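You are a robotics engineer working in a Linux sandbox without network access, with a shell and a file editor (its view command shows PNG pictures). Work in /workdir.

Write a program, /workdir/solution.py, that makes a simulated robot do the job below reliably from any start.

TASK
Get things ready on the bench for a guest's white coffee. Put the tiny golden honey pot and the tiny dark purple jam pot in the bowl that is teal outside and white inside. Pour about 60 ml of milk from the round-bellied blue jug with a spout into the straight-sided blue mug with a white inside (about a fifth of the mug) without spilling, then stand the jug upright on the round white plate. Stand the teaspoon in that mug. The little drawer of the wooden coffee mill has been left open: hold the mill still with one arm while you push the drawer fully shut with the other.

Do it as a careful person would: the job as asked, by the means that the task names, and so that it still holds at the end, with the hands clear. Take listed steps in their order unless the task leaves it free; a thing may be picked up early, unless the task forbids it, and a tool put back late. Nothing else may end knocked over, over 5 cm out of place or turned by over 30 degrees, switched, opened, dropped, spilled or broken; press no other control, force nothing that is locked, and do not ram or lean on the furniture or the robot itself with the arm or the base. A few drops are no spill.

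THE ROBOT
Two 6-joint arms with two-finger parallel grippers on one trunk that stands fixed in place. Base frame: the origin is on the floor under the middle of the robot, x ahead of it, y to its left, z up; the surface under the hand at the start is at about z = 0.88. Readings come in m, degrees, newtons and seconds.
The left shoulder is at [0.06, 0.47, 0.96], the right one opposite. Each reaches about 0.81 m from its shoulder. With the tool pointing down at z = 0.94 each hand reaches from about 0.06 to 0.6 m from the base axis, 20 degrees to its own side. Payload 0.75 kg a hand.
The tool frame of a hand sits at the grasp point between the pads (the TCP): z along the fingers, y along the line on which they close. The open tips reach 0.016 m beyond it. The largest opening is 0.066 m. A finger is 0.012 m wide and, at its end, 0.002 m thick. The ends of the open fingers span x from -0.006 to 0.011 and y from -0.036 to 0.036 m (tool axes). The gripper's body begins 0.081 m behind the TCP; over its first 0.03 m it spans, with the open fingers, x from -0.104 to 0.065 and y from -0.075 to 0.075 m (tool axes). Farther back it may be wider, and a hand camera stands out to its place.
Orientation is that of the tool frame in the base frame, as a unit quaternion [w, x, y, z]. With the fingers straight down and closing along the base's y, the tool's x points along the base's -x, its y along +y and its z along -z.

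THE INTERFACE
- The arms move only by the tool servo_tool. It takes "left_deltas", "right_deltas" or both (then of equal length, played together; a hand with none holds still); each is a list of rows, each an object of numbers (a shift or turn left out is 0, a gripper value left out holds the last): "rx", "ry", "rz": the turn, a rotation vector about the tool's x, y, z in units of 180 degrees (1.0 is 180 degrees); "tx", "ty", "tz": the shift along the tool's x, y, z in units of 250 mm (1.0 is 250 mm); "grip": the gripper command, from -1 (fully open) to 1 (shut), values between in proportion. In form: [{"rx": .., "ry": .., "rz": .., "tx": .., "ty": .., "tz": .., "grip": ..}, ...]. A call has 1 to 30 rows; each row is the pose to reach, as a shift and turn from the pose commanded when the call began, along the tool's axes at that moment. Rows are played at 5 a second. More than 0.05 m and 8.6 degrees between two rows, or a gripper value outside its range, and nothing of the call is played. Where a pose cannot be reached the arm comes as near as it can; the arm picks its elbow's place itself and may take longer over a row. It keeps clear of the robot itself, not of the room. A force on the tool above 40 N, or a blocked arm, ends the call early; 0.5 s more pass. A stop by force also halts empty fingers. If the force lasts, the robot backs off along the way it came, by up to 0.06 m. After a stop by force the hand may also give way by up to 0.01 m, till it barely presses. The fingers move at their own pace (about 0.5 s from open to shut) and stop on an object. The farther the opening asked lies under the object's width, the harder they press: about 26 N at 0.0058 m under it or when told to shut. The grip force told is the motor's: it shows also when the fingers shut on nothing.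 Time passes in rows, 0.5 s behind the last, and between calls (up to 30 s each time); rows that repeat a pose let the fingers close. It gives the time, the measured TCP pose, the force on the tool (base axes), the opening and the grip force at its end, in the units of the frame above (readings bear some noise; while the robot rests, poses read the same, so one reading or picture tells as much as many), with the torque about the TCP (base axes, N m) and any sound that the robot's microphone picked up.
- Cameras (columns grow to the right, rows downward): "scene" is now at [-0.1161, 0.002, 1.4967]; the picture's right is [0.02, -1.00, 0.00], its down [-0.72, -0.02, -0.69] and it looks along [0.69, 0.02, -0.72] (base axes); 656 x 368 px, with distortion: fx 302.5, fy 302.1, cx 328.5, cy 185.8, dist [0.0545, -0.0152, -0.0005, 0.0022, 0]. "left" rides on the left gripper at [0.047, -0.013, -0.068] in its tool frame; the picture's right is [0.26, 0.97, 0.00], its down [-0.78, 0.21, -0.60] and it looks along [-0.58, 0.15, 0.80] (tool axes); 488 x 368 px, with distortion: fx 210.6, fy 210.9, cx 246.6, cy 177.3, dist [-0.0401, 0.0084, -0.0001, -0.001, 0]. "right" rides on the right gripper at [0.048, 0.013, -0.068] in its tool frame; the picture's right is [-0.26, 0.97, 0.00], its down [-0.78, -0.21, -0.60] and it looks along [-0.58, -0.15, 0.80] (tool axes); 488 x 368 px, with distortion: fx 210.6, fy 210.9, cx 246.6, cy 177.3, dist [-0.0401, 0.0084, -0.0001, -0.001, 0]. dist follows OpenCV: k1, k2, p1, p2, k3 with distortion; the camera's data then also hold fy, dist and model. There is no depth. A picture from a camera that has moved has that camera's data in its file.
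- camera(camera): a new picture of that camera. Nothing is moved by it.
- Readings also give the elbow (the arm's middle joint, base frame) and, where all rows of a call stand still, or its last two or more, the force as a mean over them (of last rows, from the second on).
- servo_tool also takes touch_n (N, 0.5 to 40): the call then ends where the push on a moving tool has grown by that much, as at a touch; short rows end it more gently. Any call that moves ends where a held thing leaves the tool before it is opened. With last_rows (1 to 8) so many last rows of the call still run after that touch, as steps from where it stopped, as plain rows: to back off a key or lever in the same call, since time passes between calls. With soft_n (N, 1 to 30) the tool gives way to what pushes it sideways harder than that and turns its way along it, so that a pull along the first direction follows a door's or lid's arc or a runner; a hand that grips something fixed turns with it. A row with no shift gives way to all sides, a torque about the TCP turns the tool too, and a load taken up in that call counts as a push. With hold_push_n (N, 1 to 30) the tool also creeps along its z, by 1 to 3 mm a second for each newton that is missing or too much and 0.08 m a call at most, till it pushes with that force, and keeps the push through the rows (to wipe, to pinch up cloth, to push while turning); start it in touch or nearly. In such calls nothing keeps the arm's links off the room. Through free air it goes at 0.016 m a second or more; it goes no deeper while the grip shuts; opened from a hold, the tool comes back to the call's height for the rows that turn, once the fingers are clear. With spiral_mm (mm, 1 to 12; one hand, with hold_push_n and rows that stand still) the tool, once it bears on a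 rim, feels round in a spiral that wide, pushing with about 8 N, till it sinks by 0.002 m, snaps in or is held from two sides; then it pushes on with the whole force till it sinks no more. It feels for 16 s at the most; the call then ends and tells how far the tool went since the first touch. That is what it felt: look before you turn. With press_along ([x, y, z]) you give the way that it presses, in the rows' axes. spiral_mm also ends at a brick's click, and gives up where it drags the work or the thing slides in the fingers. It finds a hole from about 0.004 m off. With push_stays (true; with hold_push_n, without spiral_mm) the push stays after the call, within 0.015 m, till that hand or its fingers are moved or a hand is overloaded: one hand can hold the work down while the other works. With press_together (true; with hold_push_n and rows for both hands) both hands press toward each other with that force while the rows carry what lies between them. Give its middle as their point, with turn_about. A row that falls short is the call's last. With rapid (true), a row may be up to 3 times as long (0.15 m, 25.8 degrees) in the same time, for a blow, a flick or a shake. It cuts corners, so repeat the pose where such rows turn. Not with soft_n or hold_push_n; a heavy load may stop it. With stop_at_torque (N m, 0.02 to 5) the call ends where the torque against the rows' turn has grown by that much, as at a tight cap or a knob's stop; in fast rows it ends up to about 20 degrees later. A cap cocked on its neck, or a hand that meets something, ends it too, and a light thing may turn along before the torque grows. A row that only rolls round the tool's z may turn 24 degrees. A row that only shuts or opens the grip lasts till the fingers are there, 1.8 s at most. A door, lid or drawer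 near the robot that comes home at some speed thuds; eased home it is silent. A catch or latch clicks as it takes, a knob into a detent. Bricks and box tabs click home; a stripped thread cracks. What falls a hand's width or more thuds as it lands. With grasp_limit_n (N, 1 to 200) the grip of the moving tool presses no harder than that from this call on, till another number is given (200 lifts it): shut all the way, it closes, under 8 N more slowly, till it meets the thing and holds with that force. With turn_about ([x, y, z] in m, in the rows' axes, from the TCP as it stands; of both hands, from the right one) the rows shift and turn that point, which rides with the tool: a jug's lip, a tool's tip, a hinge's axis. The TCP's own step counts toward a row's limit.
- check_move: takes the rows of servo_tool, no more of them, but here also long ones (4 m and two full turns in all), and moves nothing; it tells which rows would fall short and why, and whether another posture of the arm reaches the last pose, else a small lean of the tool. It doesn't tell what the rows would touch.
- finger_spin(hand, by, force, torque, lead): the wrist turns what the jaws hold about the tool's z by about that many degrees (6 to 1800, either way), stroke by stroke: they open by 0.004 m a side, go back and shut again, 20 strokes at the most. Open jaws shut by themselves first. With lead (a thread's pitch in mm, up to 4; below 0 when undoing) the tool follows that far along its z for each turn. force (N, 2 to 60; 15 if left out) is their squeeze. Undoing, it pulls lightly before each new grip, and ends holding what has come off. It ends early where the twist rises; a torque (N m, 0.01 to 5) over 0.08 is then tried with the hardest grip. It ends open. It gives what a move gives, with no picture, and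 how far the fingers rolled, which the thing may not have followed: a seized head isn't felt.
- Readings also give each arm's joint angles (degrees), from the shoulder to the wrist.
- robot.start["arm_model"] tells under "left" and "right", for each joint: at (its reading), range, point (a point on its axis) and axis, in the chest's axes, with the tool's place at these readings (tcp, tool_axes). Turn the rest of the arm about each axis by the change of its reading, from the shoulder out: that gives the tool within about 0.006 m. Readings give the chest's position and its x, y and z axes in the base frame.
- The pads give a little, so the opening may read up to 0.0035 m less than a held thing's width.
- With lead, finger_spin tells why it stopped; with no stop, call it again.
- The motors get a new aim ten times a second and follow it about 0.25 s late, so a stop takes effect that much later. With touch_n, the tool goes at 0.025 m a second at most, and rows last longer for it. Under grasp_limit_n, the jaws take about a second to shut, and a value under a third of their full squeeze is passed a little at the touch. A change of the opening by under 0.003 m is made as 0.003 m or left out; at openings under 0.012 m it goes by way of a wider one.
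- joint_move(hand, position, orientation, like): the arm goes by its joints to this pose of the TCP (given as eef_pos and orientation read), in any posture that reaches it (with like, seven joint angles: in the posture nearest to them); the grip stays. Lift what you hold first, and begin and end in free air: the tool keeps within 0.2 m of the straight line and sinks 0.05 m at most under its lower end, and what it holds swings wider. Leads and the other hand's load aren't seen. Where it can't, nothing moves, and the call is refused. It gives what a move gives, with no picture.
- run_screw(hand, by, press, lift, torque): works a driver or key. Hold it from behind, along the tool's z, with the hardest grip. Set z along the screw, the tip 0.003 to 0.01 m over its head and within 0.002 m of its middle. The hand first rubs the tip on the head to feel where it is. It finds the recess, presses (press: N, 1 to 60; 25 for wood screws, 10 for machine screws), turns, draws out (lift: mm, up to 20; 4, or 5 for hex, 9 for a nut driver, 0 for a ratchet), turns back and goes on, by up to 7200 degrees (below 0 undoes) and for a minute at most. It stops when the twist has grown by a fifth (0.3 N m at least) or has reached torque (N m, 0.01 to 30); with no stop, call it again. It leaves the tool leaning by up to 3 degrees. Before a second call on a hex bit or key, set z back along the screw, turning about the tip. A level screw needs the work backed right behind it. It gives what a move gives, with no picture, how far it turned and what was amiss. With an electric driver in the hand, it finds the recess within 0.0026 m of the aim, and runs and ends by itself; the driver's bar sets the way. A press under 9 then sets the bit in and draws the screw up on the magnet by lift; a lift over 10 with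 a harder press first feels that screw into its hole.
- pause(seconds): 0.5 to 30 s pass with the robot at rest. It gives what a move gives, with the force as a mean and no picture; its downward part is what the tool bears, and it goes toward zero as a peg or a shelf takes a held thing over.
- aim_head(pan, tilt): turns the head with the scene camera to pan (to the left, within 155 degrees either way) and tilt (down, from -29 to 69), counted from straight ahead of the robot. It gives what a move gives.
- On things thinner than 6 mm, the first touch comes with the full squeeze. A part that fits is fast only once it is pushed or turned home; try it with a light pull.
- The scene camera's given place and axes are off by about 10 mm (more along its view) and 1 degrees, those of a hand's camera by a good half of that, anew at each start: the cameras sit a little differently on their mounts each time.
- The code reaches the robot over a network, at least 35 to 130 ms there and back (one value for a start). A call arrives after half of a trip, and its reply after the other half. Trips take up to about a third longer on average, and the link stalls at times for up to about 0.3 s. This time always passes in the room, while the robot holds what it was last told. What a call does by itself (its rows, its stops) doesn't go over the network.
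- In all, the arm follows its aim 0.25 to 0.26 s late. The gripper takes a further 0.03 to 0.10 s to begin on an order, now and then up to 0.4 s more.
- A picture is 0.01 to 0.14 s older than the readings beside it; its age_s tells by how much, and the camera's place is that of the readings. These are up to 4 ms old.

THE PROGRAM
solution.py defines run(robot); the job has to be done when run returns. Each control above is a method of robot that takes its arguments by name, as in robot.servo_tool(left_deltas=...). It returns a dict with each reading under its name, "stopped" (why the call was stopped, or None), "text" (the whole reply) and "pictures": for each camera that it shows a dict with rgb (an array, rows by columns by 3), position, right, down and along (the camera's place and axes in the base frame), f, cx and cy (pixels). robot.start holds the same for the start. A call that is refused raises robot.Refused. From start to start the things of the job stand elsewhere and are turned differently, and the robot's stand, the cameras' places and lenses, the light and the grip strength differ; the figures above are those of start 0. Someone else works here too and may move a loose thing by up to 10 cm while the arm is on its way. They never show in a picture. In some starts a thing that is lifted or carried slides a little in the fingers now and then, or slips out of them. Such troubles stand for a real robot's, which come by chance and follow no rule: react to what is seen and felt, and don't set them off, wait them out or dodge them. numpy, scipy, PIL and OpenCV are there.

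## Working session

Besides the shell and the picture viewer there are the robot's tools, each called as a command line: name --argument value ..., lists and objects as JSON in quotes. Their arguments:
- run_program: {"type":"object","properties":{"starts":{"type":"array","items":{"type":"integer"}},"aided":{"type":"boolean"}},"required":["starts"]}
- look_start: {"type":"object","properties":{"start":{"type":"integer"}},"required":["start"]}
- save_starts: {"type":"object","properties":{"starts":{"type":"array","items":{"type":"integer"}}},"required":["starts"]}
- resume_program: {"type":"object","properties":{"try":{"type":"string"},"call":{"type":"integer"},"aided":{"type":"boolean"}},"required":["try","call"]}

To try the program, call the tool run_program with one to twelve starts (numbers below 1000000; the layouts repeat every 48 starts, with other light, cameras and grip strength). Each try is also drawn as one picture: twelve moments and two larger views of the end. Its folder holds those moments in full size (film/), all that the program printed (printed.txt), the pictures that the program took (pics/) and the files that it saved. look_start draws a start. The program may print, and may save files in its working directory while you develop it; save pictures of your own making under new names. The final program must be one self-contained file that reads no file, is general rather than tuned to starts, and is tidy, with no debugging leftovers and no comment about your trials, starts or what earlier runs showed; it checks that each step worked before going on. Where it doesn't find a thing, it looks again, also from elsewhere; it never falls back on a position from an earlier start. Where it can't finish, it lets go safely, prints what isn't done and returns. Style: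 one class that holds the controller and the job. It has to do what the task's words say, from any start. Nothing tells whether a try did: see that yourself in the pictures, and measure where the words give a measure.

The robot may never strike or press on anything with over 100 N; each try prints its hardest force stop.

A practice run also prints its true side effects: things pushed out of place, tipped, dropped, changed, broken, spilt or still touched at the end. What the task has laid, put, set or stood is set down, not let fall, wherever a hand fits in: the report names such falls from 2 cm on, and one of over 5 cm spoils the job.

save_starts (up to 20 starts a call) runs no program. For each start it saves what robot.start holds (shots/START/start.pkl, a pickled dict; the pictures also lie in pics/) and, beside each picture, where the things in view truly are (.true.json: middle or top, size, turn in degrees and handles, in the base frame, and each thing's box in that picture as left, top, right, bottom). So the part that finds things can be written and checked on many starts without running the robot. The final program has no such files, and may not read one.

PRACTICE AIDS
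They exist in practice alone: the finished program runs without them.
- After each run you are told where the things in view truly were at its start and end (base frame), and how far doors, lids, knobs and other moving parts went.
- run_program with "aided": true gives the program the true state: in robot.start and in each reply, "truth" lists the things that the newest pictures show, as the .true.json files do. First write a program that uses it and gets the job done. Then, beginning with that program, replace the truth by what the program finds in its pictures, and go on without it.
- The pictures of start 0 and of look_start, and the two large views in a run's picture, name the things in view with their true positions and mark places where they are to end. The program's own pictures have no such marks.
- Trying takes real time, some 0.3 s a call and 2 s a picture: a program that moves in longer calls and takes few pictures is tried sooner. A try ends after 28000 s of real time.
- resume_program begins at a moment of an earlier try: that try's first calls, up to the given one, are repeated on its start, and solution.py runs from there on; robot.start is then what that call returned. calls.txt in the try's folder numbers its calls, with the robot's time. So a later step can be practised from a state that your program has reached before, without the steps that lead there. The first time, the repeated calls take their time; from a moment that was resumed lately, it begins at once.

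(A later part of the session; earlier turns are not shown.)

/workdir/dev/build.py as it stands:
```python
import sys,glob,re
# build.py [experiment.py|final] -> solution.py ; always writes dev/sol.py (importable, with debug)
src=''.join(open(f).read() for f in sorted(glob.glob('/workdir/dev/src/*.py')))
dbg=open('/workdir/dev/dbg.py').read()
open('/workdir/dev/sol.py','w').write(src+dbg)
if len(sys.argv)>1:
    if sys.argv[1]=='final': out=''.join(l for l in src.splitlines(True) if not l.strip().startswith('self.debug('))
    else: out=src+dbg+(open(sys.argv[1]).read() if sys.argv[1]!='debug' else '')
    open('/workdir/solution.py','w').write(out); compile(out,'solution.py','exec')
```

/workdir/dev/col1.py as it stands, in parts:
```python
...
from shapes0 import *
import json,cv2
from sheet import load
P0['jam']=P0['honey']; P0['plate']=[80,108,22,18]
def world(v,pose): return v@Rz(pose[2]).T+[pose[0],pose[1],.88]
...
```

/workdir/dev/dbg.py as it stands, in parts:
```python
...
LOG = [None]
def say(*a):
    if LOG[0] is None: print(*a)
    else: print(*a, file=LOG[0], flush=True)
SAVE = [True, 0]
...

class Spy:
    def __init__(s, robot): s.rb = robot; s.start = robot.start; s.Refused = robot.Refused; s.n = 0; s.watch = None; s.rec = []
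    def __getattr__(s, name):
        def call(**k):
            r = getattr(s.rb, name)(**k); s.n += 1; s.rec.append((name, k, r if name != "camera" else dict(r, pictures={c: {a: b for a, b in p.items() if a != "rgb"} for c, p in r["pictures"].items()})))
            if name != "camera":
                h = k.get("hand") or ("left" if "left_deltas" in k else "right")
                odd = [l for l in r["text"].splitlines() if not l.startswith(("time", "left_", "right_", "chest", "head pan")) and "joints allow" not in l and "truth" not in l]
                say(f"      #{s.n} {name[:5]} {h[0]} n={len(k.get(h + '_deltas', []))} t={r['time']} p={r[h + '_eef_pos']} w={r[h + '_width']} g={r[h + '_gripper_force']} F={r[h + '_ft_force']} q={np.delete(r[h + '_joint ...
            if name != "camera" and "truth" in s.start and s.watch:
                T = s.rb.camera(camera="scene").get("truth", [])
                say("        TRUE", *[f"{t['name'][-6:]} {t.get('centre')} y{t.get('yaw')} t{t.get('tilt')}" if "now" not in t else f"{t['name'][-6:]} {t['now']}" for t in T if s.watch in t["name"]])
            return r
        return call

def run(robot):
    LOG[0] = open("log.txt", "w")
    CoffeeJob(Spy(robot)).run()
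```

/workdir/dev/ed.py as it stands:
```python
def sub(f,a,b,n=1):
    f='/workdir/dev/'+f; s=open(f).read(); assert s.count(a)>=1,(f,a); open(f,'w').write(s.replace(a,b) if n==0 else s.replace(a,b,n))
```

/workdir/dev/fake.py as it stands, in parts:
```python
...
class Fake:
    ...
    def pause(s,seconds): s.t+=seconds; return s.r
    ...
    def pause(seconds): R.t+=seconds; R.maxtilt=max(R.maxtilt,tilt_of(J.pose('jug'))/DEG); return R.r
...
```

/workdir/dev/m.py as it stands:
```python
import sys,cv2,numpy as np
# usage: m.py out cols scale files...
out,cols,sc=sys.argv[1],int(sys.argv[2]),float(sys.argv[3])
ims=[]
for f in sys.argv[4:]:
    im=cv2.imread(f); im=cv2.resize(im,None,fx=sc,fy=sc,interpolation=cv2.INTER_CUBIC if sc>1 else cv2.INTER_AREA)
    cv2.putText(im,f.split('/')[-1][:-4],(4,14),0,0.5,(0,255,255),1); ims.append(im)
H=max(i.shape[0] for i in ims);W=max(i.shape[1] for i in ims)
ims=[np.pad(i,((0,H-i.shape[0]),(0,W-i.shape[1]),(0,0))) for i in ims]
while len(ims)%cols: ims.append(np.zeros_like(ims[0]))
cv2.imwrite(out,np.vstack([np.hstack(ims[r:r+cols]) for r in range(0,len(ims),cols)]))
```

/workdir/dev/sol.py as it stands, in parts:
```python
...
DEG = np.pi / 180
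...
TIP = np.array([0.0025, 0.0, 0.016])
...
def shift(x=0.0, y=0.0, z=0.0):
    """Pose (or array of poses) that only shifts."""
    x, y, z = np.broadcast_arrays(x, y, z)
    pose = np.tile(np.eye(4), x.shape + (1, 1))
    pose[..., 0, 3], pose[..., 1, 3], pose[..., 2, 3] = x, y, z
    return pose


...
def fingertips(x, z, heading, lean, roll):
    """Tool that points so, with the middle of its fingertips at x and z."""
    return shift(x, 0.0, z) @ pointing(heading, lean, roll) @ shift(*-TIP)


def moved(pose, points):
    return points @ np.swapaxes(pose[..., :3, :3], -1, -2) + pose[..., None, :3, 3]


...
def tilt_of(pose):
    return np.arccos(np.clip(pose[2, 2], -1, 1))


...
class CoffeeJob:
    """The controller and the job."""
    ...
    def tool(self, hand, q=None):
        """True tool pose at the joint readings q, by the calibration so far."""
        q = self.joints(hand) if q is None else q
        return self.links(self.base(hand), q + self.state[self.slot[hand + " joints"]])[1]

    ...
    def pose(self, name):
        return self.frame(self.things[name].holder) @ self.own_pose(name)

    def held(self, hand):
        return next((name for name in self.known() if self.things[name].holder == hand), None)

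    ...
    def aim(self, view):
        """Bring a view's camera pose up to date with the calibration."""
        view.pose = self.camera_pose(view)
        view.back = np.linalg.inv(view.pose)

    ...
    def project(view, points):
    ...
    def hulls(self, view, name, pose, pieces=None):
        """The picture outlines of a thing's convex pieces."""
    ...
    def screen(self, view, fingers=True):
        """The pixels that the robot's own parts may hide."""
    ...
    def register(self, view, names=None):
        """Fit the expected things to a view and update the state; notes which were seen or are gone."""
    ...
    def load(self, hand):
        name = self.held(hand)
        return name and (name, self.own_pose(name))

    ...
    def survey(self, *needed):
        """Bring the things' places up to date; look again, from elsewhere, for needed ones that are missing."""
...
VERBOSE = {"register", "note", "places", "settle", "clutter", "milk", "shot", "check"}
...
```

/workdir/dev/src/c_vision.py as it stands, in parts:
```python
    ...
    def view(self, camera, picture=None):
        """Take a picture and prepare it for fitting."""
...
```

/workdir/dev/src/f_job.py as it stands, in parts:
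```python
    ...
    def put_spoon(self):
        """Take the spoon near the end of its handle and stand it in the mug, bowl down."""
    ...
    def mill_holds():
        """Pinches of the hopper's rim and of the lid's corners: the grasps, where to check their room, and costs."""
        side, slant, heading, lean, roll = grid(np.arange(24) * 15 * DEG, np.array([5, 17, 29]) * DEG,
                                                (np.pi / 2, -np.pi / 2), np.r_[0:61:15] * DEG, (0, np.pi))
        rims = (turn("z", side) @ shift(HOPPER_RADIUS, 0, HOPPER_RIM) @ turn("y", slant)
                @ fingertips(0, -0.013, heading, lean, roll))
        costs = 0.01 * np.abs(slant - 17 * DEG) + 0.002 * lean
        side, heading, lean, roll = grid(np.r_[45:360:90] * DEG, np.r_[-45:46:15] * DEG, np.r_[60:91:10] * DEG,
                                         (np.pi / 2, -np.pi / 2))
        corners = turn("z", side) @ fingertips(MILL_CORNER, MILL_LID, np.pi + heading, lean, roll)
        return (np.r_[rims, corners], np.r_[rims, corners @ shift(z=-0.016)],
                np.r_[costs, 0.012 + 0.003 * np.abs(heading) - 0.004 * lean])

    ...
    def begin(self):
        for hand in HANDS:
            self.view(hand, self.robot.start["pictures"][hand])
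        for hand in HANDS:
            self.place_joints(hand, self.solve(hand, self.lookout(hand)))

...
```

```bash
cd /workdir; grep -n "^  \[" runs/016_start66/log.txt | sed -n '56,100p' | cut -c1-150; cd dev; R=../runs/016_start66; python3 m.py /tmp/a.png 3 0.55 $R/ov_063*.jpg $R/ov_064*.jpg $R/film/08*.png $R/ov_*shot*.jpg $R/film/10*.png $R/film/11*.png
```

```text
218:  [56] t=161.6 cpu=11 left mug:0.84 spoon:0.44 
222:  [57] t=163.5 cpu=11 left  
225:  [58] t=164.5 cpu=11 left  
230:  [59] t=166.8 cpu=11 left mug:0.88 
234:  [60] t=174.3 cpu=12 left spoon:0.46 
248:  [61] t=192.9 cpu=12 scene bowl:0.75 mill:0.86 mug:0.78 plate:1.00 
249:  [62] t=192.9 cpu=12 scene  
250:  [63] t=192.9 cpu=12 left bowl:0.53 drawer:0.68 mill:0.88 mug:0.81 plate:1.00 
251:  [64] t=192.9 cpu=12 right bowl:0.63 drawer:0.69 mill:0.75 mug:0.91 plate:0.99 
252:  [65] t=192.9 cpu=13 scene spoon:0.81 
253:  [66] t=192.9 cpu=13 left bowl:0.53 drawer:0.68 mill:0.88 mug:0.81 plate:1.00 
254:  [67] t=192.9 cpu=13 right bowl:0.63 drawer:0.71 mill:0.76 mug:0.90 plate:0.99 
255:  [68] t=192.9 cpu=14 scene mill:0.86 
256:  [69] t=192.9 cpu=14 left drawer:1.00 mill:0.89 
257:  [70] t=192.9 cpu=14 right drawer:0.71 mill:0.76 
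261:  [71] t=192.9 cpu=14 scene bowl:0.72 mill:0.86 mug:0.78 plate:1.00 spoon:0.78 
264:  [72] t=192.9 cpu=14 scene bowl:0.71 mill:0.86 mug:0.78 plate:1.00 spoon:0.78 
267:  [73] t=192.9 cpu=15 scene bowl:0.73 mill:0.84 mug:0.79 plate:1.00 spoon:0.78 
271:  [74] t=192.9 cpu=15 scene bowl:0.75 mill:0.85 mug:0.80 plate:1.00 spoon:0.81 
272:  [75] t=192.9 cpu=15 scene  
273:  [76] t=192.9 cpu=15 left bowl:0.52 drawer:0.94 mill:0.89 mug:0.83 plate:0.89 
274:  [77] t=192.9 cpu=15 right bowl:0.73 drawer:0.80 mill:0.71 mug:0.97 plate:0.99 
275:  [78] t=192.9 cpu=15 scene  
276:  [79] t=192.9 cpu=15 left bowl:0.52 drawer:0.94 mill:0.89 mug:0.83 plate:0.89 
277:  [80] t=192.9 cpu=15 right bowl:0.73 drawer:0.80 mill:0.71 mug:0.97 plate:0.99 
278:  [81] t=192.9 cpu=16 scene mill:0.85 
279:  [82] t=192.9 cpu=16 left drawer:1.00 mill:0.88 
280:  [83] t=192.9 cpu=16 right drawer:0.93 mill:0.71 
285:  [84] t=201.2 cpu=17 left drawer:0.89 mill:0.81 
292:  [85] t=204.8 cpu=17 left drawer:0.88 mill:0.63 
295:  [86] t=206.0 cpu=17 left drawer:0.88 mill:0.54 
299:  [87] t=207.2 cpu=17 left  GONE mill
304:  [88] t=213.2 cpu=17 right  GONE mill
308:  [89] t=215.3 cpu=17 right drawer:0.47 mill:0.39 
311:  [90] t=216.3 cpu=18 left  GONE mug mill
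313:  [91] t=218.2 cpu=18 left drawer:0.85 mill:0.49 GONE mug
316:  [92] t=219.5 cpu=18 left drawer:0.81 mill:0.52 
319:  [93] t=221.6 cpu=18 left drawer:0.75 mill:0.48 
322:  [94] t=223.5 cpu=18 left drawer:0.44 mill:0.45 
325:  [95] t=225.4 cpu=18 left drawer:0.23 mill:0.51 
328:  [96] t=226.6 cpu=18 left drawer:0.00 mill:0.52 
331:  [97] t=227.9 cpu=18 left drawer:0.00 mill:0.51 
334:  [98] t=229.0 cpu=18 left drawer:0.00 mill:0.53 
337:  [99] t=230.1 cpu=18 left drawer:0.00 mill:0.55 
340:  [100] t=232.0 cpu=18 left drawer:0.04 mill:0.56 
```

```bash
cd /workdir/dev; R=../runs/016_start66; python3 m.py /tmp/a.png 3 0.55 $R/ov_059*.jpg $R/ov_060*.jpg $R/ov_086*.jpg $R/ov_087*.jpg $R/ov_088*.jpg $R/ov_091*.jpg $R/ov_100*.jpg $R/ov_*shot*.jpg $R/film/10*.png
```

```text
(no output)
```

View /tmp/a.png

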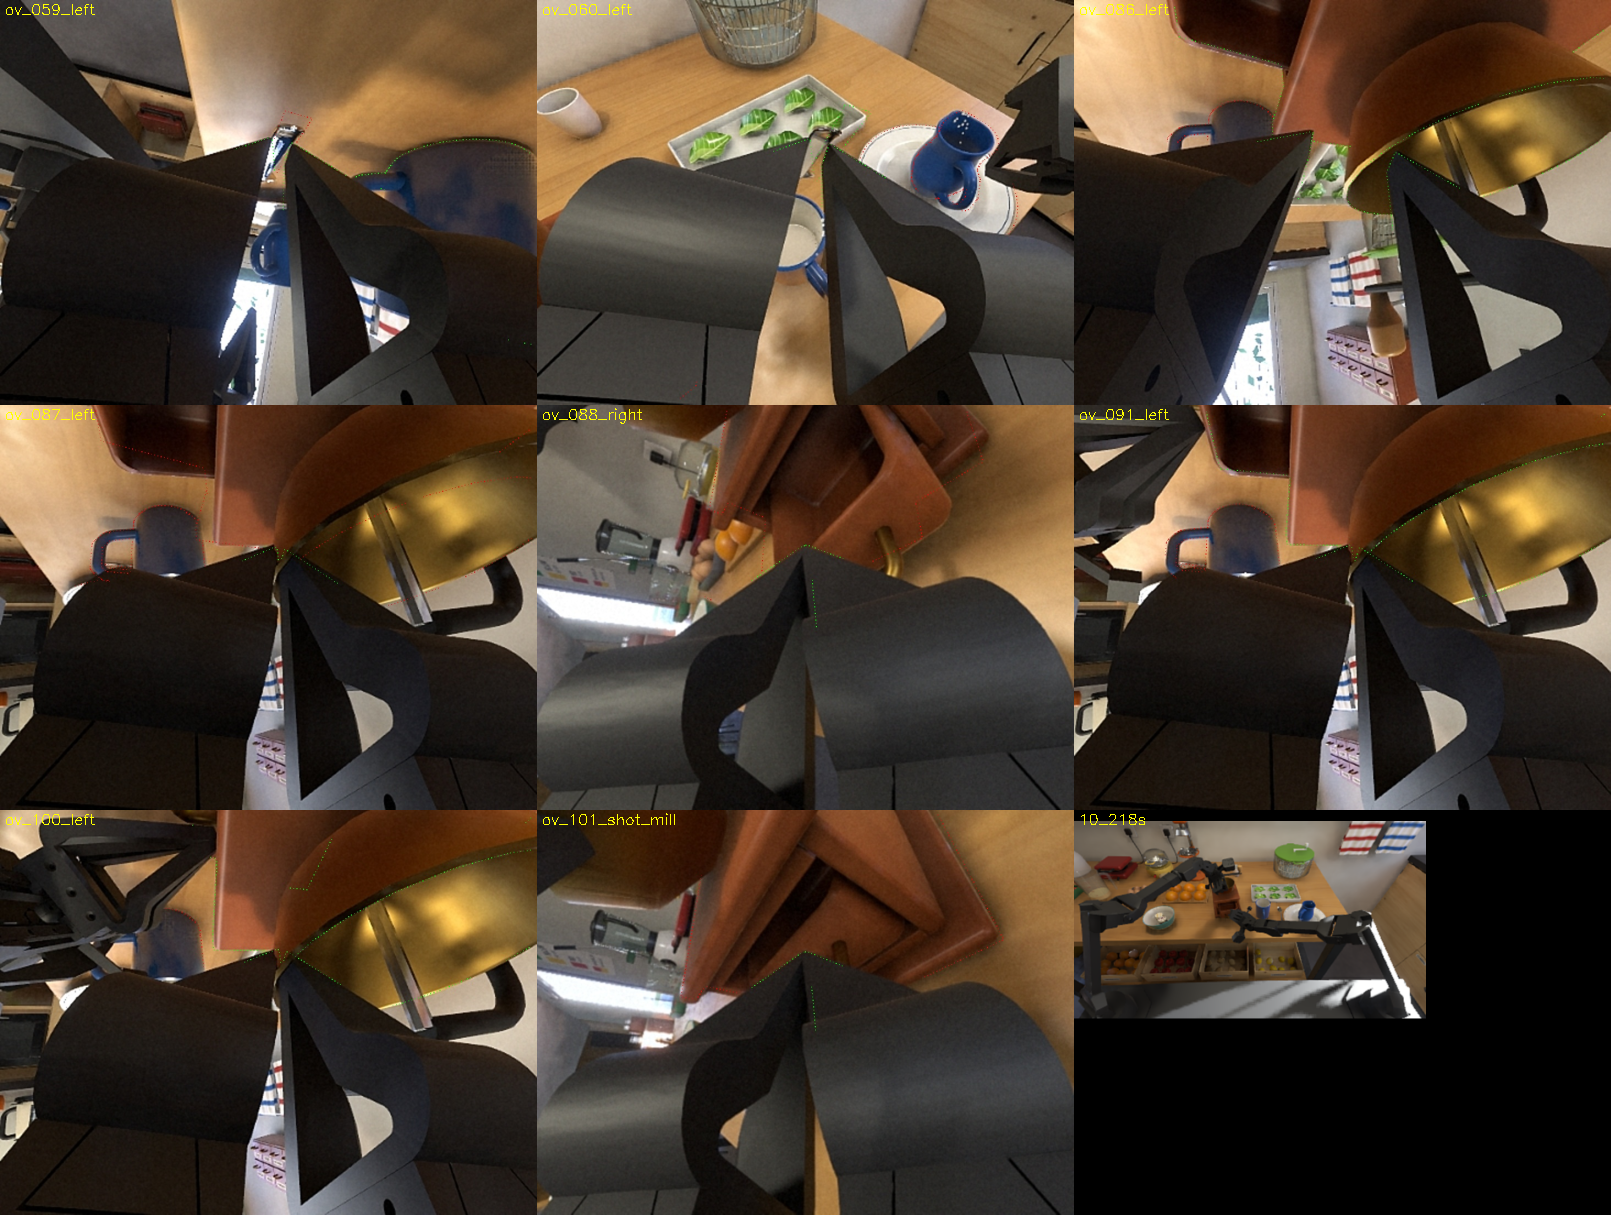

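```bash
cd /workdir; for d in runs/01[3-6]_*; do echo "$d: $(grep -h 'mill plan' $d/log.txt | tail -1 | cut -d' ' -f5- )  | $(grep -h 'gripped mill' $d/log.txt | cut -d' ' -f5 | tr '\n' ' ') | $(grep -h places $d/log.txt | tail -2 | grep -o 'mill=[^d]*' | tr '\n' ' ')"; done | grep "\[\["; grep -n "^14[0-9] " runs/016_start66/calls.txt | cut -c1-100
```

```text
runs/013_start0: 0.0327 left [[0.417, 0.374, -0.828], [0.008, -0.053, 0.167]] 0.0 [105.  70. 225.   0.]  |  | mill=[555.  24.]/-102  mill=[555.  24.]/-103  
runs/013_start23: 0.0287 left [[0.469, -0.306, -0.828], [-0.049, -0.022, 0.167]] 0.0 [90. 60. 90. 25.]  |  | mill=[607.  95.]/-21  mill=[607.  95.]/-21  
runs/013_start29: 0.0305 left [[0.417, 0.374, -0.828], [0.008, -0.053, 0.167]] 0.0 [120.  70. 225.   0.]  |  | mill=[595. 115.]/-93  mill=[595. 115.]/-93  
runs/013_start37: 0.0245 right [[-0.696, 0.696, -0.174], [0.069, -0.072, 0.107]] 0.0 [ 60.  70. 270.   0.]  |  | mill=[636. 128.]/-110  mill=[731. 124.]/-113  
runs/014_start0: 0.0295 left [[0.115, 0.548, -0.828], [-0.05, -0.02, 0.167]] 0.0 [120.  60. 270.   0.]  | 0.0057 0.003  | mill=[550.  31.]/-111  mill=[559.  30.]/-113  
runs/014_start23: 0.0254 left [[0.469, -0.306, -0.828], [-0.049, -0.022, 0.167]] 0.0 [75. 60.  0. 25.]  | 0.0042 0.0039  | mill=[603.  99.]/-18  mill=[606. 109.]/-15  
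runs/014_start42: 0.027 right [[-0.207, -0.707, -0.676], [0.053, 0.01, 0.165]] 0.0 [ 90.  60. 270.   0.]  |  | mill=[593.  72.]/-152  mill=[522.  46.]/-159  
runs/014_start47: 0.0225 right [[-0.908, -0.243, -0.342], [0.073, 0.066, 0.109]] 0.0 [ 75.  70. 270.   0.]  | 0.0152  | mill=[594. 124.]/-124  mill=[606. 114.]/-124  
runs/015_start0: 0.029 left [[0.383, 0.63, -0.676], [-0.054, 0.005, 0.165]] 0.0 [105.  60. 315.  25.]  | 0.0035  | mill=[554.  27.]/-102  mill=[559.  28.]/-102  
runs/015_start16: 0.0224 right [[-0.612, 0.612, -0.5], [0.067, -0.071, 0.112]] 0.0 [ 60.  70. 270.   0.]  | 0.0086  | mill=[508.  80.]/-96  mill=[508.  82.]/-97  
runs/015_start3: 0.0291 left [[0.282, -0.076, -0.956], [-0.053, 0.012, 0.168]] 0.0 [120.  60.  90.  25.]  | 0.003  | mill=[506.  70.]/-25  mill=[511.  72.]/-22  
runs/015_start47: 0.0189 right [[-0.908, -0.243, -0.342], [0.073, 0.066, 0.109]] 0.0 [ 75.  70. 270.   0.]  | 0.016  | mill=[595. 123.]/-123  mill=[602. 118.]/-124  
runs/016_start106: 0.0172 left [[0.282, -0.076, -0.956], [-0.053, 0.012, 0.168]] -0.029 [60. 50.  0. 25.]  | 0.0028  | mill=[555. 111.]/-21  mill=[552. 117.]/-18  
runs/016_start66: 0.0249 left [[0.417, 0.374, -0.828], [0.008, -0.053, 0.167]] 0.029 [120.  70. 225.   0.]  | 0.0031  | mill=[600. 122.]/-89  mill=[597. 131.]/-77  
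runs/016_start71: 0.0214 left [[0.469, -0.306, -0.828], [-0.049, -0.022, 0.167]] -0.029 [ 75.  50. 315.  25.]  | 0.0038  | mill=[607.  96.]/-21  mill=[608. 102.]/-15  
runs/016_start85: 0.018 right [[-0.94, 0.0, -0.342], [0.074, -0.057, 0.109]] 0.0 [ 90.  50. 180.   0.]  | 0.0144  | mill=[637. 129.]/-109  mill=[640. 128.]/-110  
runs/016_start90: 0.0204 right [[-0.47, -0.814, -0.342], [0.065, 0.074, 0.109]] 0.0 [90. 50.  0.  0.]  | 0.0152  | mill=[595.  67.]/-152  mill=[599.  64.]/-152  
runs/016_start95: 0.019 right [[-0.866, 0.5, 0.0], [0.072, -0.07, 0.104]] 0.0 [75. 50.  0.  0.]  | 0.0119  | mill=[600. 116.]/-124  mill=[603. 117.]/-125  
runs/016_start99: 0.0246 left [[0.282, -0.076, -0.956], [-0.053, 0.012, 0.168]] -0.029 [90. 50.  0. 25.]  | 0.003  | mill=[438.  86.]/-19  mill=[442.  90.]/-17  
140:140 165.6 s servo_tool
141:141 166.8 s servo_tool
142:142 166.8 s camera
143:143 173.5 s servo_tool
144:144 174.3 s servo_tool
145:145 174.3 s camera
146:146 175.2 s servo_tool
147:147 177.8 s servo_tool
148:148 178.6 s joint_move
149:149 180.0 s servo_tool
```

```bash
cd /workdir/dev; cat > x_sp.py <<'E'

def run(robot):
    def show(tag):
        for c in ("scene", "left", "right"):
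            r = robot.camera(camera=c)
            for t in r.get("truth", []):
                if c == "scene" and ("spoon" in t["name"] or "mug" in t["name"]): print(tag, c, t)
    show("above")
    print({k: robot.start[k] for k in ("left_eef_pos", "left_orientation", "left_width")})
E
python3 build.py x_sp.py; cat ../runs/016_start66/printed.txt | head; ls ../runs/016_start66/ | grep -v ov_
```

```text
The mug holds about 61 ml of milk.
At 179 s: the left arm was stopped: stopped in row 8 (left hand): the held thing left the tool; the commanded pose is now the measured one.
At 193 s: no hand has room to move the spoon.
At 193 s: no hand has room to move the spoon.
At 193 s: no hand has room to move the spoon.
At 193 s: no hand has room to move the spoon.
Not done: stand the teaspoon in the mug.
calls.txt
clutter.png
film
film.png
log.txt
pics
printed.txt
rec.pkl
solution.py
```

resume_program --try "016_start66" --call 146 --aided true

```text
start 66: the program ran to its end; ended at 175 s after 3 calls; force stops 0; side effects: tea spoon is still touched; picture: runs/017_start66/film.png
truly, at the start (base frame, m): small honey pot middle [0.474, 0.229, 0.9], turned 9.0 degrees; bowl top [0.474, 0.438, 0.887], turned -56.0 degrees; small jam pot middle [0.549, 0.229, 0.9], turned -43.0 degrees; milk jug middle [0.447, 0.028, 0.93], turned 178.0 degrees; blue mug middle [0.511, -0.08, 0.924], turned 180.0 degrees; plate top [0.489, -0.301, 0.885], turned 4.0 degrees; coffee mill middle [0.6, 0.11, 0.978], turned -90.0 degrees; coffee mill drawer middle [0.529, 0.11, 0.921], slid to 0.06 (shut 0.0, open 0.075); teaspoon middle [0.42, -0.1, 0.887], turned -90.0 degrees; coffee mill crank middle [0.6, 0.05, 1.101], turned to 0.0 degrees (shut 0.0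, open 360.0); plate middle [0.489, -0.301, 0.891], turned 4.0 degrees; teal breakfast bowl middle [0.474, 0.438, 0.911], turned -56.0 degrees
truly, at the end (base frame, m): milk jug middle [0.478, -0.287, 0.935], turned 135.0 degrees; blue mug middle [0.511, -0.08, 0.924], turned -180.0 degrees; plate top [0.489, -0.301, 0.885], turned 4.0 degrees; coffee mill middle [0.6, 0.11, 0.978], turned -90.0 degrees; coffee mill drawer middle [0.529, 0.11, 0.921], slid to 0.06 (shut 0.0, open 0.075); teaspoon middle [0.525, -0.09, 1.059], turned -27.0 degrees; mug top [0.53, -0.08, 0.886], turned -180.0 degrees; plate middle [0.489, -0.301, 0.891], turned 4.0 degrees; coffee mill crank middle [0.6, 0.05, 1.101], turned to 0.0 degrees (shut 0.0, open 360.0); lettuce leaf middle [0.677, -0.078, 0.894], turned -92.0 degrees; lettuce leaf middle [0.679, -0.263, 0.893], turned -90.0 degrees; lettuce leaf middle [0.678, -0.17, 0.894], turned -89.0 degrees; tray of washed lettuce middle [0.715, -0.17, 0.892], turned -90.0 degrees; lettuce leaf middle [0.752, -0.078, 0.892], turned -82.0 degrees; lettuce leaf middle [0.752, -0.261, 0.893], turned -82.0 degrees; lettuce leaf middle [0.752, -0.17, 0.892], turned -85.0 degrees
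truly, parts that move: coffee mill drawer slides from 0 (shut) to 75 (open) mm: 60 at the start, 60 to 60 on the way, 60 at the end; coffee mill crank turns from 0 (shut) to 360 (open) degrees: 0 at the start, 0 to 0 on the way, 0 at the end
above scene {'name': 'blue mug', 'centre': [0.511, -0.08, 0.924], 'size': [0.115, 0.076, 0.088], 'yaw': -180.0, 'tilt': 0, 'foot_top_z': [0.88, 0.968], 'handles': [[0.461, -0.08, 0.93]]}
above scene {'name': 'teaspoon', 'centre': [0.525, -0.09, 1.059], 'size': [0.14, 0.029, 0.014], 'yaw': -27.0, 'tilt': 122, 'foot_top_z': [0.995, 1.123], 'handles': [[0.515, -0.085, 1.075]]}
{'left_eef_pos': [0.4856, -0.0724, 1.1015], 'left_orientation': [0.131, 0.74, -0.36, 0.553], 'left_width': 0.0077}
```

```bash
cd /workdir/dev; ls ../runs/017_start66/pics; python3 m.py /tmp/a.png 2 1.4 ../runs/017_start66/pics/*scene.png ../runs/017_start66/pics/*right.png; python3 - <<'E'
import cv2,numpy as np,glob
print(cv2.imread('/tmp/a.png').shape)
E
```

```text
172_scene.json
172_scene.png
173_left.json
173_left.png
174_right.json
174_right.png
(515, 1836, 3)
```

View /tmp/a.png

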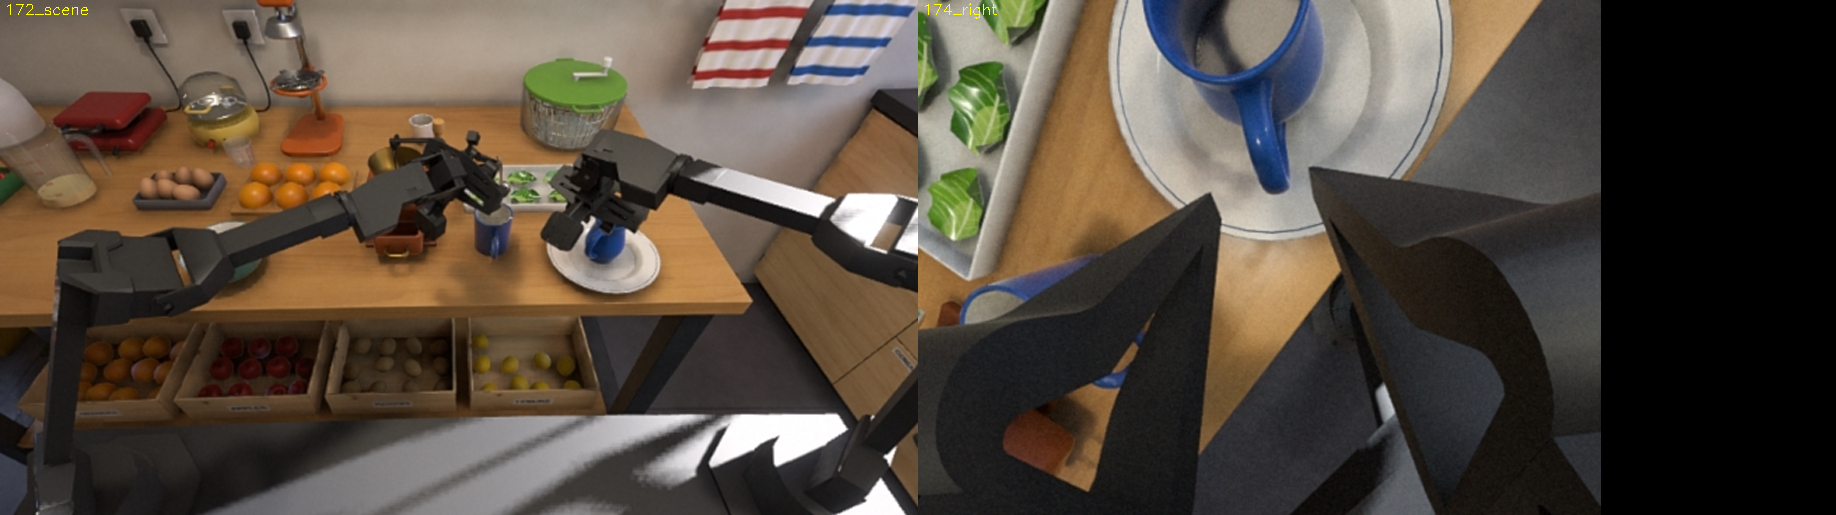

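```bash
cd /workdir/dev; python3 - <<'E'
from ed import sub
sub('src/f_job.py','''                @ fingertips(0, -0.013, heading, lean, roll))''','''                @ fingertips(0, -0.003, heading, lean, roll) @ shift(z=0.01 / np.cos(lean)))''')
# record the state before each register call, for exact offline replays
s=open('dbg.py').read()
s=s.replace('''class Spy:''','''import copy
SNAP = []
_register = CoffeeJob.register
def _snap(self, view, names=None):
    if SAVE[0] and LOG[0] is not None:
        SNAP.append(dict(i=SAVE[1] + 1, n=getattr(self.robot, "n", 0), names=names, state=self.state.copy(), covariance=np.float32(self.covariance), camera=view.camera,
            given=view.given, lens={k: v for k, v in view.lens.items() if k != "rgb"}, bench=dict(self.bench_colour),
            things={n: (t.pose, t.holder) for n, t in self.things.items()}, now={k: v for k, v in self.now.items() if k not in ("pictures", "text", "truth", "arm_model")}))
    return _register(self, view, names)
CoffeeJob.register = _snap

class Spy:''')
s=s.replace('''    CoffeeJob(Spy(robot)).run()''','''    try: CoffeeJob(Spy(robot)).run()
    finally: pickle.dump(SNAP, open("snap.pkl", "wb"))''')
open('dbg.py','w').write(s)
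E
cat > x_sp.py <<'E'

def run(robot):
    LOG[0] = open("log.txt", "w")
    spy = Spy(robot); J = CoffeeJob(spy)
    def true(tag):
        h = J.things["spoon"].holder
        T = [t for t in robot.camera(camera=h).get("truth", []) if "spoon" in t["name"]] or [t for t in robot.camera(camera="scene").get("truth", []) if "spoon" in t["name"]]
        P = J.pose("spoon"); c = moved(P, np.array([[-.0465, 0, .007]]))[0]
        msg = f"{tag} t={J.now['time']:.1f} est c={c.round(3)} tilt={tilt_of(P)/DEG:.0f} true " + (f"{T[0]['centre']} tilt={T[0]['tilt']}" if T else "-")
        say(msg); print(msg)
    look = J.look
    def look2(hand, *a, **k):
        v = look(hand, *a, **k)
        if J.held(hand):
            true("look")
            if not hasattr(J, "waited"):
                J.waited = 1; J.now = spy.pause(seconds=4); true("waited")
        return v
    J.look = look2
    try:
        J.begin(); J.survey("spoon", "mug"); J.put_spoon()
    except RuntimeError as e: print(e)
    pickle.dump(SNAP, open("snap.pkl", "wb"))
E
python3 build.py x_sp.py
```

```text
(no output)
```

run_program --starts '[66,85,90,71]' --aided true

```text
start 66: the program ran to its end; ended at 9 s after 7 calls; force stops 0; side effects: none; picture: runs/018_start66/film.png
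truly, at the start (base frame, m): small honey pot middle [0.474, 0.229, 0.9], turned 9.0 degrees; bowl top [0.474, 0.438, 0.887], turned -56.0 degrees; small jam pot middle [0.549, 0.229, 0.9], turned -43.0 degrees; milk jug middle [0.447, 0.028, 0.93], turned 178.0 degrees; blue mug middle [0.511, -0.08, 0.924], turned 180.0 degrees; plate top [0.489, -0.301, 0.885], turned 4.0 degrees; coffee mill middle [0.6, 0.11, 0.978], turned -90.0 degrees; coffee mill drawer middle [0.529, 0.11, 0.921], slid to 0.06 (shut 0.0, open 0.075); teaspoon middle [0.42, -0.1, 0.887], turned -90.0 degrees; coffee mill crank middle [0.6, 0.05, 1.101], turned to 0.0 degrees (shut 0.0, open 360.0); plate middle [0.489, -0.301, 0.891], turned 4.0 degrees; teal breakfast bowl middle [0.474, 0.438, 0.911], turned -56.0 degrees
truly, at the end (base frame, m): small honey pot middle [0.474, 0.229, 0.9], turned 9.0 degrees; bowl top [0.474, 0.438, 0.887], turned -56.0 degrees; small jam pot middle [0.549, 0.229, 0.9], turned -43.0 degrees; milk jug middle [0.447, 0.028, 0.93], turned 178.0 degrees; blue mug middle [0.511, -0.08, 0.924], turned 180.0 degrees; plate top [0.489, -0.301, 0.885], turned 4.0 degrees; coffee mill middle [0.6, 0.11, 0.978], turned -90.0 degrees; coffee mill drawer middle [0.529, 0.11, 0.921], slid to 0.06 (shut 0.0, open 0.075); teaspoon middle [0.42, -0.1, 0.887], turned -90.0 degrees; mug top [0.53, -0.08, 0.886], turned 180.0 degrees; teal breakfast bowl middle [0.474, 0.438, 0.911], turned -56.0 degrees; plate middle [0.489, -0.301, 0.891], turned 4.0 degrees
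truly, parts that move: coffee mill drawer slides from 0 (shut) to 75 (open) mm: 60 at the start, 60 to 60 on the way, 60 at the end; coffee mill crank turns from 0 (shut) to 360 (open) degrees: 0 at the start, 0 to 0 on the way, 0 at the end
no hand has room to move the spoon

start 85: the program ran to its end; ended at 9 s after 7 calls; force stops 0; side effects: none; picture: runs/018_start85/film.png
truly, at the start (base frame, m): small honey pot middle [0.462, 0.137, 0.9], turned 35.0 degrees; bowl top [0.332, 0.402, 0.887], turned 99.0 degrees; small jam pot middle [0.467, 0.228, 0.9], turned -75.0 degrees; milk jug middle [0.321, 0.067, 0.93], turned 137.0 degrees; blue mug middle [0.406, -0.096, 0.924], turned 2.0 degrees; plate top [0.41, -0.26, 0.885], turned 0.0 degrees; coffee mill middle [0.637, 0.122, 0.978], turned -110.0 degrees; coffee mill drawer middle [0.57, 0.146, 0.921], slid to 0.06 (shut 0.0, open 0.075); teaspoon middle [0.32, -0.1, 0.887], turned -90.0 degrees; mug top [0.387, -0.097, 0.886], turned 2.0 degrees; plate middle [0.41, -0.26, 0.891], turned 0.0 degrees; coffee mill crank middle [0.616, 0.065, 1.101], turned to 0.0 degrees (shut 0.0, open 360.0); teal breakfast bowl middle [0.332, 0.402, 0.911], turned 99.0 degrees; lettuce leaf middle [0.579, -0.263, 0.893], turned -90.0 degrees; orange half middle [0.581, 0.288, 0.912], turned 8.0 degrees
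truly, at the end (base frame, m): small honey pot middle [0.462, 0.137, 0.9], turned 35.0 degrees; bowl top [0.332, 0.402, 0.887], turned 99.0 degrees; small jam pot middle [0.467, 0.228, 0.9], turned -75.0 degrees; milk jug middle [0.321, 0.067, 0.93], turned 137.0 degrees; blue mug middle [0.406, -0.096, 0.924], turned 2.0 degrees; plate top [0.41, -0.26, 0.885], turned 0.0 degrees; coffee mill middle [0.637, 0.122, 0.978], turned -110.0 degrees; coffee mill drawer middle [0.57, 0.146, 0.921], slid to 0.06 (shut 0.0, open 0.075); teaspoon middle [0.32, -0.1, 0.887], turned -90.0 degrees; teal breakfast bowl middle [0.332, 0.402, 0.911], turned 99.0 degrees; plate middle [0.41, -0.26, 0.891], turned 0.0 degrees; orange half middle [0.579, 0.371, 0.912], turned -67.0 degrees; orange half middle [0.581, 0.288, 0.912], turned 8.0 degrees; orange half middle [0.58, 0.453, 0.912], turned 58.0 degrees; lettuce leaf middle [0.579, -0.263, 0.893], turned -90.0 degrees; fruit board middle [0.62, 0.37, 0.887], turned -90.0 degrees
truly, parts that move: coffee mill drawer slides from 0 (shut) to 75 (open) mm: 60 at the start, 60 to 60 on the way, 60 at the end; coffee mill crank turns from 0 (shut) to 360 (open) degrees: 0 at the start, 0 to 0 on the way, 0 at the end
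no hand has room to move the spoon

start 90: the program ran to its end; ended at 48 s after 40 calls; force stops 0; side effects: none; picture: runs/018_start90/film.png
truly, at the start (base frame, m): small honey pot middle [0.355, 0.187, 0.9], turned 73.0 degrees; bowl top [0.486, 0.419, 0.887], turned 179.0 degrees; small jam pot middle [0.467, 0.308, 0.9], turned 94.0 degrees; milk jug middle [0.358, 0.011, 0.93], turned -106.0 degrees; blue mug middle [0.461, -0.13, 0.924], turned 180.0 degrees; plate top [0.46, -0.31, 0.885], turned 0.0 degrees; coffee mill middle [0.591, 0.072, 0.978], turned -152.0 degrees; coffee mill drawer middle [0.558, 0.134, 0.921], slid to 0.06 (shut 0.0, open 0.075); teaspoon middle [0.37, -0.15, 0.887], turned -90.0 degrees; mug top [0.48, -0.13, 0.886], turned 180.0 degrees; coffee mill crank middle [0.538, 0.044, 1.101], turned to 0.0 degrees (shut 0.0, open 360.0); plate middle [0.46, -0.31, 0.891], turned 0.0 degrees; lettuce leaf middle [0.629, -0.313, 0.893], turned -90.0 degrees
truly, at the end (base frame, m): small honey pot middle [0.355, 0.187, 0.9], turned 73.0 degrees; bowl top [0.486, 0.419, 0.887], turned 179.0 degrees; small jam pot middle [0.467, 0.308, 0.9], turned 94.0 degrees; milk jug middle [0.358, 0.011, 0.93], turned -106.0 degrees; blue mug middle [0.462, -0.131, 0.924], turned -178.0 degrees; plate top [0.46, -0.31, 0.885], turned 0.0 degrees; coffee mill middle [0.591, 0.072, 0.978], turned -152.0 degrees; coffee mill drawer middle [0.558, 0.134, 0.921], slid to 0.06 (shut 0.0, open 0.075); teaspoon middle [0.458, -0.131, 0.951], turned 6.0 degrees; mug top [0.481, -0.13, 0.886], turned -178.0 degrees; teal breakfast bowl middle [0.486, 0.419, 0.911], turned 179.0 degrees; plate middle [0.46, -0.31,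 0.891], turned 0.0 degrees; coffee mill crank middle [0.538, 0.044, 1.101], turned to 0.0 degrees (shut 0.0, open 360.0); orange half middle [0.629, 0.321, 0.912], turned -67.0 degrees; orange half middle [0.63, 0.403, 0.912], turned 58.0 degrees
truly, parts that move: coffee mill drawer slides from 0 (shut) to 75 (open) mm: 60 at the start, 60 to 60 on the way, 60 at the end; coffee mill crank turns from 0 (shut) to 360 (open) degrees: 0 at the start, 0 to 0 on the way, 0 at the end
look t=22.2 est c=[ 0.37  -0.152  0.914] tilt=3 true [0.371, -0.152, 0.918] tilt=3
waited t=27.1 est c=[ 0.371 -0.151  0.916] tilt=3 true [0.372, -0.151, 0.92] tilt=3
look t=31.9 est c=[ 0.462 -0.13   1.047] tilt=89 true [0.464, -0.134, 1.041] tilt=93
look t=35.1 est c=[ 0.469 -0.131  0.965] tilt=90 true [0.466, -0.132, 0.964] tilt=94

start 71: the program ran to its end; ended at 49 s after 46 calls; force stops 0; side effects: none; picture: runs/018_start71/film.png
truly, at the start (base frame, m): small honey pot middle [0.341, 0.198, 0.9], turned 14.0 degrees; bowl top [0.388, 0.465, 0.887], turned -54.0 degrees; small jam pot middle [0.477, 0.288, 0.9], turned 7.0 degrees; milk jug middle [0.389, 0.114, 0.93], turned 7.0 degrees; blue mug middle [0.457, -0.065, 0.924], turned 88.0 degrees; plate top [0.369, -0.329, 0.885], turned 5.0 degrees; coffee mill middle [0.605, 0.102, 0.979], turned -21.0 degrees; coffee mill drawer middle [0.58, 0.036, 0.923], slid to 0.0596 (shut 0.0, open 0.075); teaspoon middle [0.32, -0.1, 0.887], turned -90.0 degrees; mug top [0.456, -0.084, 0.886], turned 88.0 degrees; plate middle [0.369, -0.329, 0.891], turned 5.0 degrees; lettuce leaf middle [0.577, -0.078, 0.894], turned -92.0 degrees; lettuce leaf middle [0.578, -0.17, 0.894], turned -89.0 degrees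; coffee mill crank middle [0.663, 0.083, 1.102], turned to -0.4 degrees (shut 0.0, open 360.0); lettuce leaf middle [0.579, -0.263, 0.893], turned -90.0 degrees; teal breakfast bowl middle [0.388, 0.465, 0.911], turned -54.0 degrees
truly, at the end (base frame, m): small honey pot middle [0.341, 0.198, 0.9], turned 14.0 degrees; small jam pot middle [0.477, 0.288, 0.9], turned 7.0 degrees; milk jug middle [0.389, 0.114, 0.93], turned 7.0 degrees; blue mug middle [0.457, -0.065, 0.924], turned 88.0 degrees; plate top [0.369, -0.329, 0.885], turned 5.0 degrees; coffee mill middle [0.605, 0.102, 0.979], turned -21.0 degrees; coffee mill drawer middle [0.58, 0.036, 0.923], slid to 0.0596 (shut 0.0, open 0.075); teaspoon middle [0.449, -0.106, 0.95], turned 65.0 degrees; mug top [0.456, -0.084, 0.886], turned 88.0 degrees; lettuce leaf middle [0.577, -0.078, 0.894], turned -92.0 degrees; lettuce leaf middle [0.578, -0.17, 0.894], turned -89.0 degrees; plate middle [0.369, -0.329, 0.891], turned 5.0 degrees; tray of washed lettuce middle [0.615, -0.17, 0.892], turned -90.0 degrees; lettuce leaf middle [0.579, -0.263, 0.893], turned -90.0 degrees; lettuce leaf middle [0.652, -0.078, 0.892], turned -82.0 degrees; lettuce leaf middle [0.652, -0.17, 0.892], turned -85.0 degrees
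truly, parts that move: coffee mill drawer slides from 0 (shut) to 75 (open) mm: 59.6 at the start, 59.6 to 59.6 on the way, 59.6 at the end; coffee mill crank turns from 0 (shut) to 360 (open) degrees: -0.4 at the start, -0.4 to -0.4 on the way, -0.4 at the end
look t=25.0 est c=[ 0.327 -0.104  0.915] tilt=2 true [0.327, -0.099, 0.918] tilt=1
waited t=29.7 est c=[ 0.328 -0.104  0.919] tilt=2 true [0.327, -0.099, 0.921] tilt=1
look t=38.0 est c=[ 0.452 -0.106  1.059] tilt=89 true [0.448, -0.103, 1.064] tilt=92
look t=42.8 est c=[ 0.452 -0.105  0.964] tilt=90 true [0.447, -0.101, 0.968] tilt=94
```

```bash
cd /workdir/dev; grep -h "^  \[.*spoon\|look\|choose" ../runs/018_start90/log.txt ../runs/018_start71/log.txt | cut -c1-150 | grep -v scene; cat > snap.py <<'E'
# exact replay of a recorded register call: J,view,names = restore(run, snap)
import sol,pickle,glob,os,sys,re
from sol import *
sol.SAVE[0]=False; sol.VERBOSE.clear()
def snaps(run): return pickle.load(open(f'/workdir/runs/{run}/snap.pkl','rb'))
def restore(run,s):
    J=CoffeeJob(Record(start=s['now'])); J.uncalibrated=set(); J.bench_colour=dict(s['bench'])
    fs=[f for f in sorted(glob.glob(f'/workdir/runs/{run}/pics/*_{s["camera"]}.png')) if int(os.path.basename(f)[:3])<=s['n']]
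    p=dict(s['lens'],rgb=np.ascontiguousarray(cv2.imread(fs[-1])[:,:,::-1]))
    v=J.view(s['camera'],p); v.given=s['given']
    J.state=s['state'].copy(); J.covariance=s['covariance'].astype(float)
    for n,(pose,h) in s['things'].items(): J.things[n].pose,J.things[n].holder=pose,h
    J.aim(v); v.seen={}
    return J,v,s['names']
def crop(J,v,name,S=300,z=2.,pt=None,key=None):
    c=J.project(v,(J.pose(name)[:3,3] if pt is None else pt)[None])[0]; M=np.c_[np.eye(2)*z,S/2-c*z]
    src=v.lens['rgb'][:,:,::-1] if key is None else cv2.cvtColor(np.uint8(v.maps[key]*255*~J.screen(v)),cv2.COLOR_GRAY2BGR)
    im=cv2.warpAffine(src,M,(S,S),flags=cv2.INTER_CUBIC)
    for h in J.hulls(v,name,J.pose(name)): cv2.polylines(im,[np.int32((h.pixels-c)*z+S/2)],True,(0,255,0) if name in v.seen else (0,0,255),1)
    return im
def sheet(ims,n,f='/tmp/a.png'):
    ims=ims+[ims[0]*0]*(-len(ims)%n); cv2.imwrite(f,np.vstack([np.hstack(ims[i:i+n]) for i in range(0,len(ims),n)]))
E
cat > t_sp3.py <<'E'
from snap import *
ims=[]
for run in sys.argv[1:]:
    S=[s for s in snaps(run) if s['camera']!='scene' and s['now'][s['camera']+'_width']<.03][2:]
    for s in S:
        J,v,names=restore(run,s); J.register(v,names); print(run,s['i'],v.seen,v.gone)
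        pt=(J.tool(s['camera'])@shift(*TIP))[:3,3]
        ims+=[crop(J,v,'spoon',200,1.6,pt),crop(J,v,'spoon',200,1.6,pt,'steel')]
sheet(ims,8)
E
python3 t_sp3.py 018_start90 018_start71
```

```text
  [9] t=4.8 cpu=4 right bowl:0.75 drawer:0.64 jam:0.94 jug:0.98 mill:0.68 mug:0.80 plate:0.91 spoon:0.65 
 t=4.8 choose spoon right 0.0241 [ 0.  0. -1.] [1. 0. 0.]
  [14] t=12.8 cpu=5 right bowl:0.54 jam:0.96 mug:0.88 spoon:0.68 
  [15] t=15.8 cpu=5 right jam:1.00 jug:0.81 mug:0.82 spoon:0.68 
  [16] t=19.6 cpu=5 right jug:0.56 mug:0.57 spoon:0.88 
  [17] t=22.2 cpu=5 right jam:1.00 mug:0.59 spoon:0.78 
look t=22.2 est c=[ 0.37  -0.152  0.914] tilt=3 true [0.371, -0.152, 0.918] tilt=3
look t=31.9 est c=[ 0.462 -0.13   1.047] tilt=89 true [0.464, -0.134, 1.041] tilt=93
look t=35.1 est c=[ 0.469 -0.131  0.965] tilt=90 true [0.466, -0.132, 0.964] tilt=94
  [9] t=5.4 cpu=4 right bowl:0.74 honey:1.00 jug:0.83 mill:0.70 mug:0.87 plate:1.00 spoon:0.97 
 t=5.4 choose spoon left 0.0411 [ 0.26  0.   -0.97] [-0.97  0.   -0.26]
  [14] t=13.5 cpu=5 left mug:0.84 plate:0.82 spoon:0.91 
  [15] t=17.8 cpu=5 left mug:0.79 plate:0.60 spoon:0.73 
  [16] t=21.3 cpu=5 left spoon:0.83 
  [17] t=25.0 cpu=5 left mug:0.77 spoon:0.76 
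look t=25.0 est c=[ 0.327 -0.104  0.915] tilt=2 true [0.327, -0.099, 0.918] tilt=1
  [18] t=38.0 cpu=6 left mill:0.58 plate:0.80 spoon:0.62 
look t=38.0 est c=[ 0.452 -0.106  1.059] tilt=89 true [0.448, -0.103, 1.064] tilt=92
look t=42.8 est c=[ 0.452 -0.105  0.964] tilt=90 true [0.447, -0.101, 0.968] tilt=94
018_start90 16 {'spoon': np.float64(0.3983739837398374)} ['mug', 'jug']
018_start90 17 {'spoon': np.float64(0.872093023255814)} ['jam', 'mug']
018_start90 18 {'spoon': np.float64(0.8068181818181818)} []
018_start90 19 {'spoon': np.float64(0.8863636363636364)} ['jug']
018_start71 16 {} ['spoon']
018_start71 17 {} []
018_start71 18 {'spoon': np.float64(0.8181818181818182)} []
018_start71 19 {'spoon': np.float64(0.78125)} []
018_start71 20 {} []
```

```bash
cd /workdir/dev; cat ../runs/018_start71/pics/$(ls ../runs/018_start71/pics | grep json | tail -1); echo; python3 - <<'E'
from ed import sub
sub('snap.py','''    fs=[f for f in sorted(glob.glob(f'/workdir/runs/{run}/pics/*_{s["camera"]}.png')) if int(os.path.basename(f)[:3])<=s['n']]
''','''    if run not in IDX: IDX[run]=[(f,json.load(open(f))) for f in sorted(glob.glob(f'/workdir/runs/{run}/pics/*.json'))]
    L=s['lens']; same=[(f,j) for f,j in IDX[run] if s['camera'] in f and np.allclose(j['position'],L['position'],atol=1e-4) and np.allclose(j['along'],L['along'],atol=1e-3) and j.get('age_s')==L.get('age_s')]
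    fs=[min(same,key=lambda a:abs(int(os.path.basename(a[0]).split('_')[0])-1.15*s['n']))[0][:-4]+'png']
''')
sub('snap.py','def snaps','import json\nIDX={}\ndef snaps')
E
python3 t_sp3.py 018_start90 018_start71
```

```text
{"position": [0.3327, -0.0395, 1.0645], "right": [-0.3947, -0.9129, -0.1039], "down": [-0.6603, 0.3604, -0.6588], "along": [0.6389, -0.1914, -0.7451], "f": 210.6, "cx": 246.6, "cy": 177.3, "fy": 210.9, "dist": [-0.0401, 0.0084, -0.0001, -0.001, 0], "model": "radial", "age_s": 0.051}
018_start90 16 {'jug': np.float64(0.5645161290322581), 'mug': np.float64(0.5671641791044776), 'spoon': np.float64(0.8778625954198473)} []
018_start90 17 {'jam': np.float64(1.0), 'mug': np.float64(0.5882352941176471), 'spoon': np.float64(0.7790697674418605)} []
018_start90 18 {} []
018_start90 19 {'jug': np.float64(0.7674418604651163)} []
018_start71 16 {'spoon': np.float64(0.8290598290598291)} []
018_start71 17 {'mug': np.float64(0.7671232876712328), 'spoon': np.float64(0.7586206896551724)} []
018_start71 18 {'mill': np.float64(0.5783132530120482), 'plate': np.float64(0.8), 'spoon': np.float64(0.625)} []
018_start71 19 {'drawer': np.float64(1.0), 'mill': np.float64(0.8222222222222222), 'plate': np.float64(1.0)} []
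018_start71 20 {'drawer': np.float64(0.9090909090909091), 'mill': np.float64(0.6857142857142857), 'mug': np.float64(0.8625), 'plate': np.float64(1.0)} []
```

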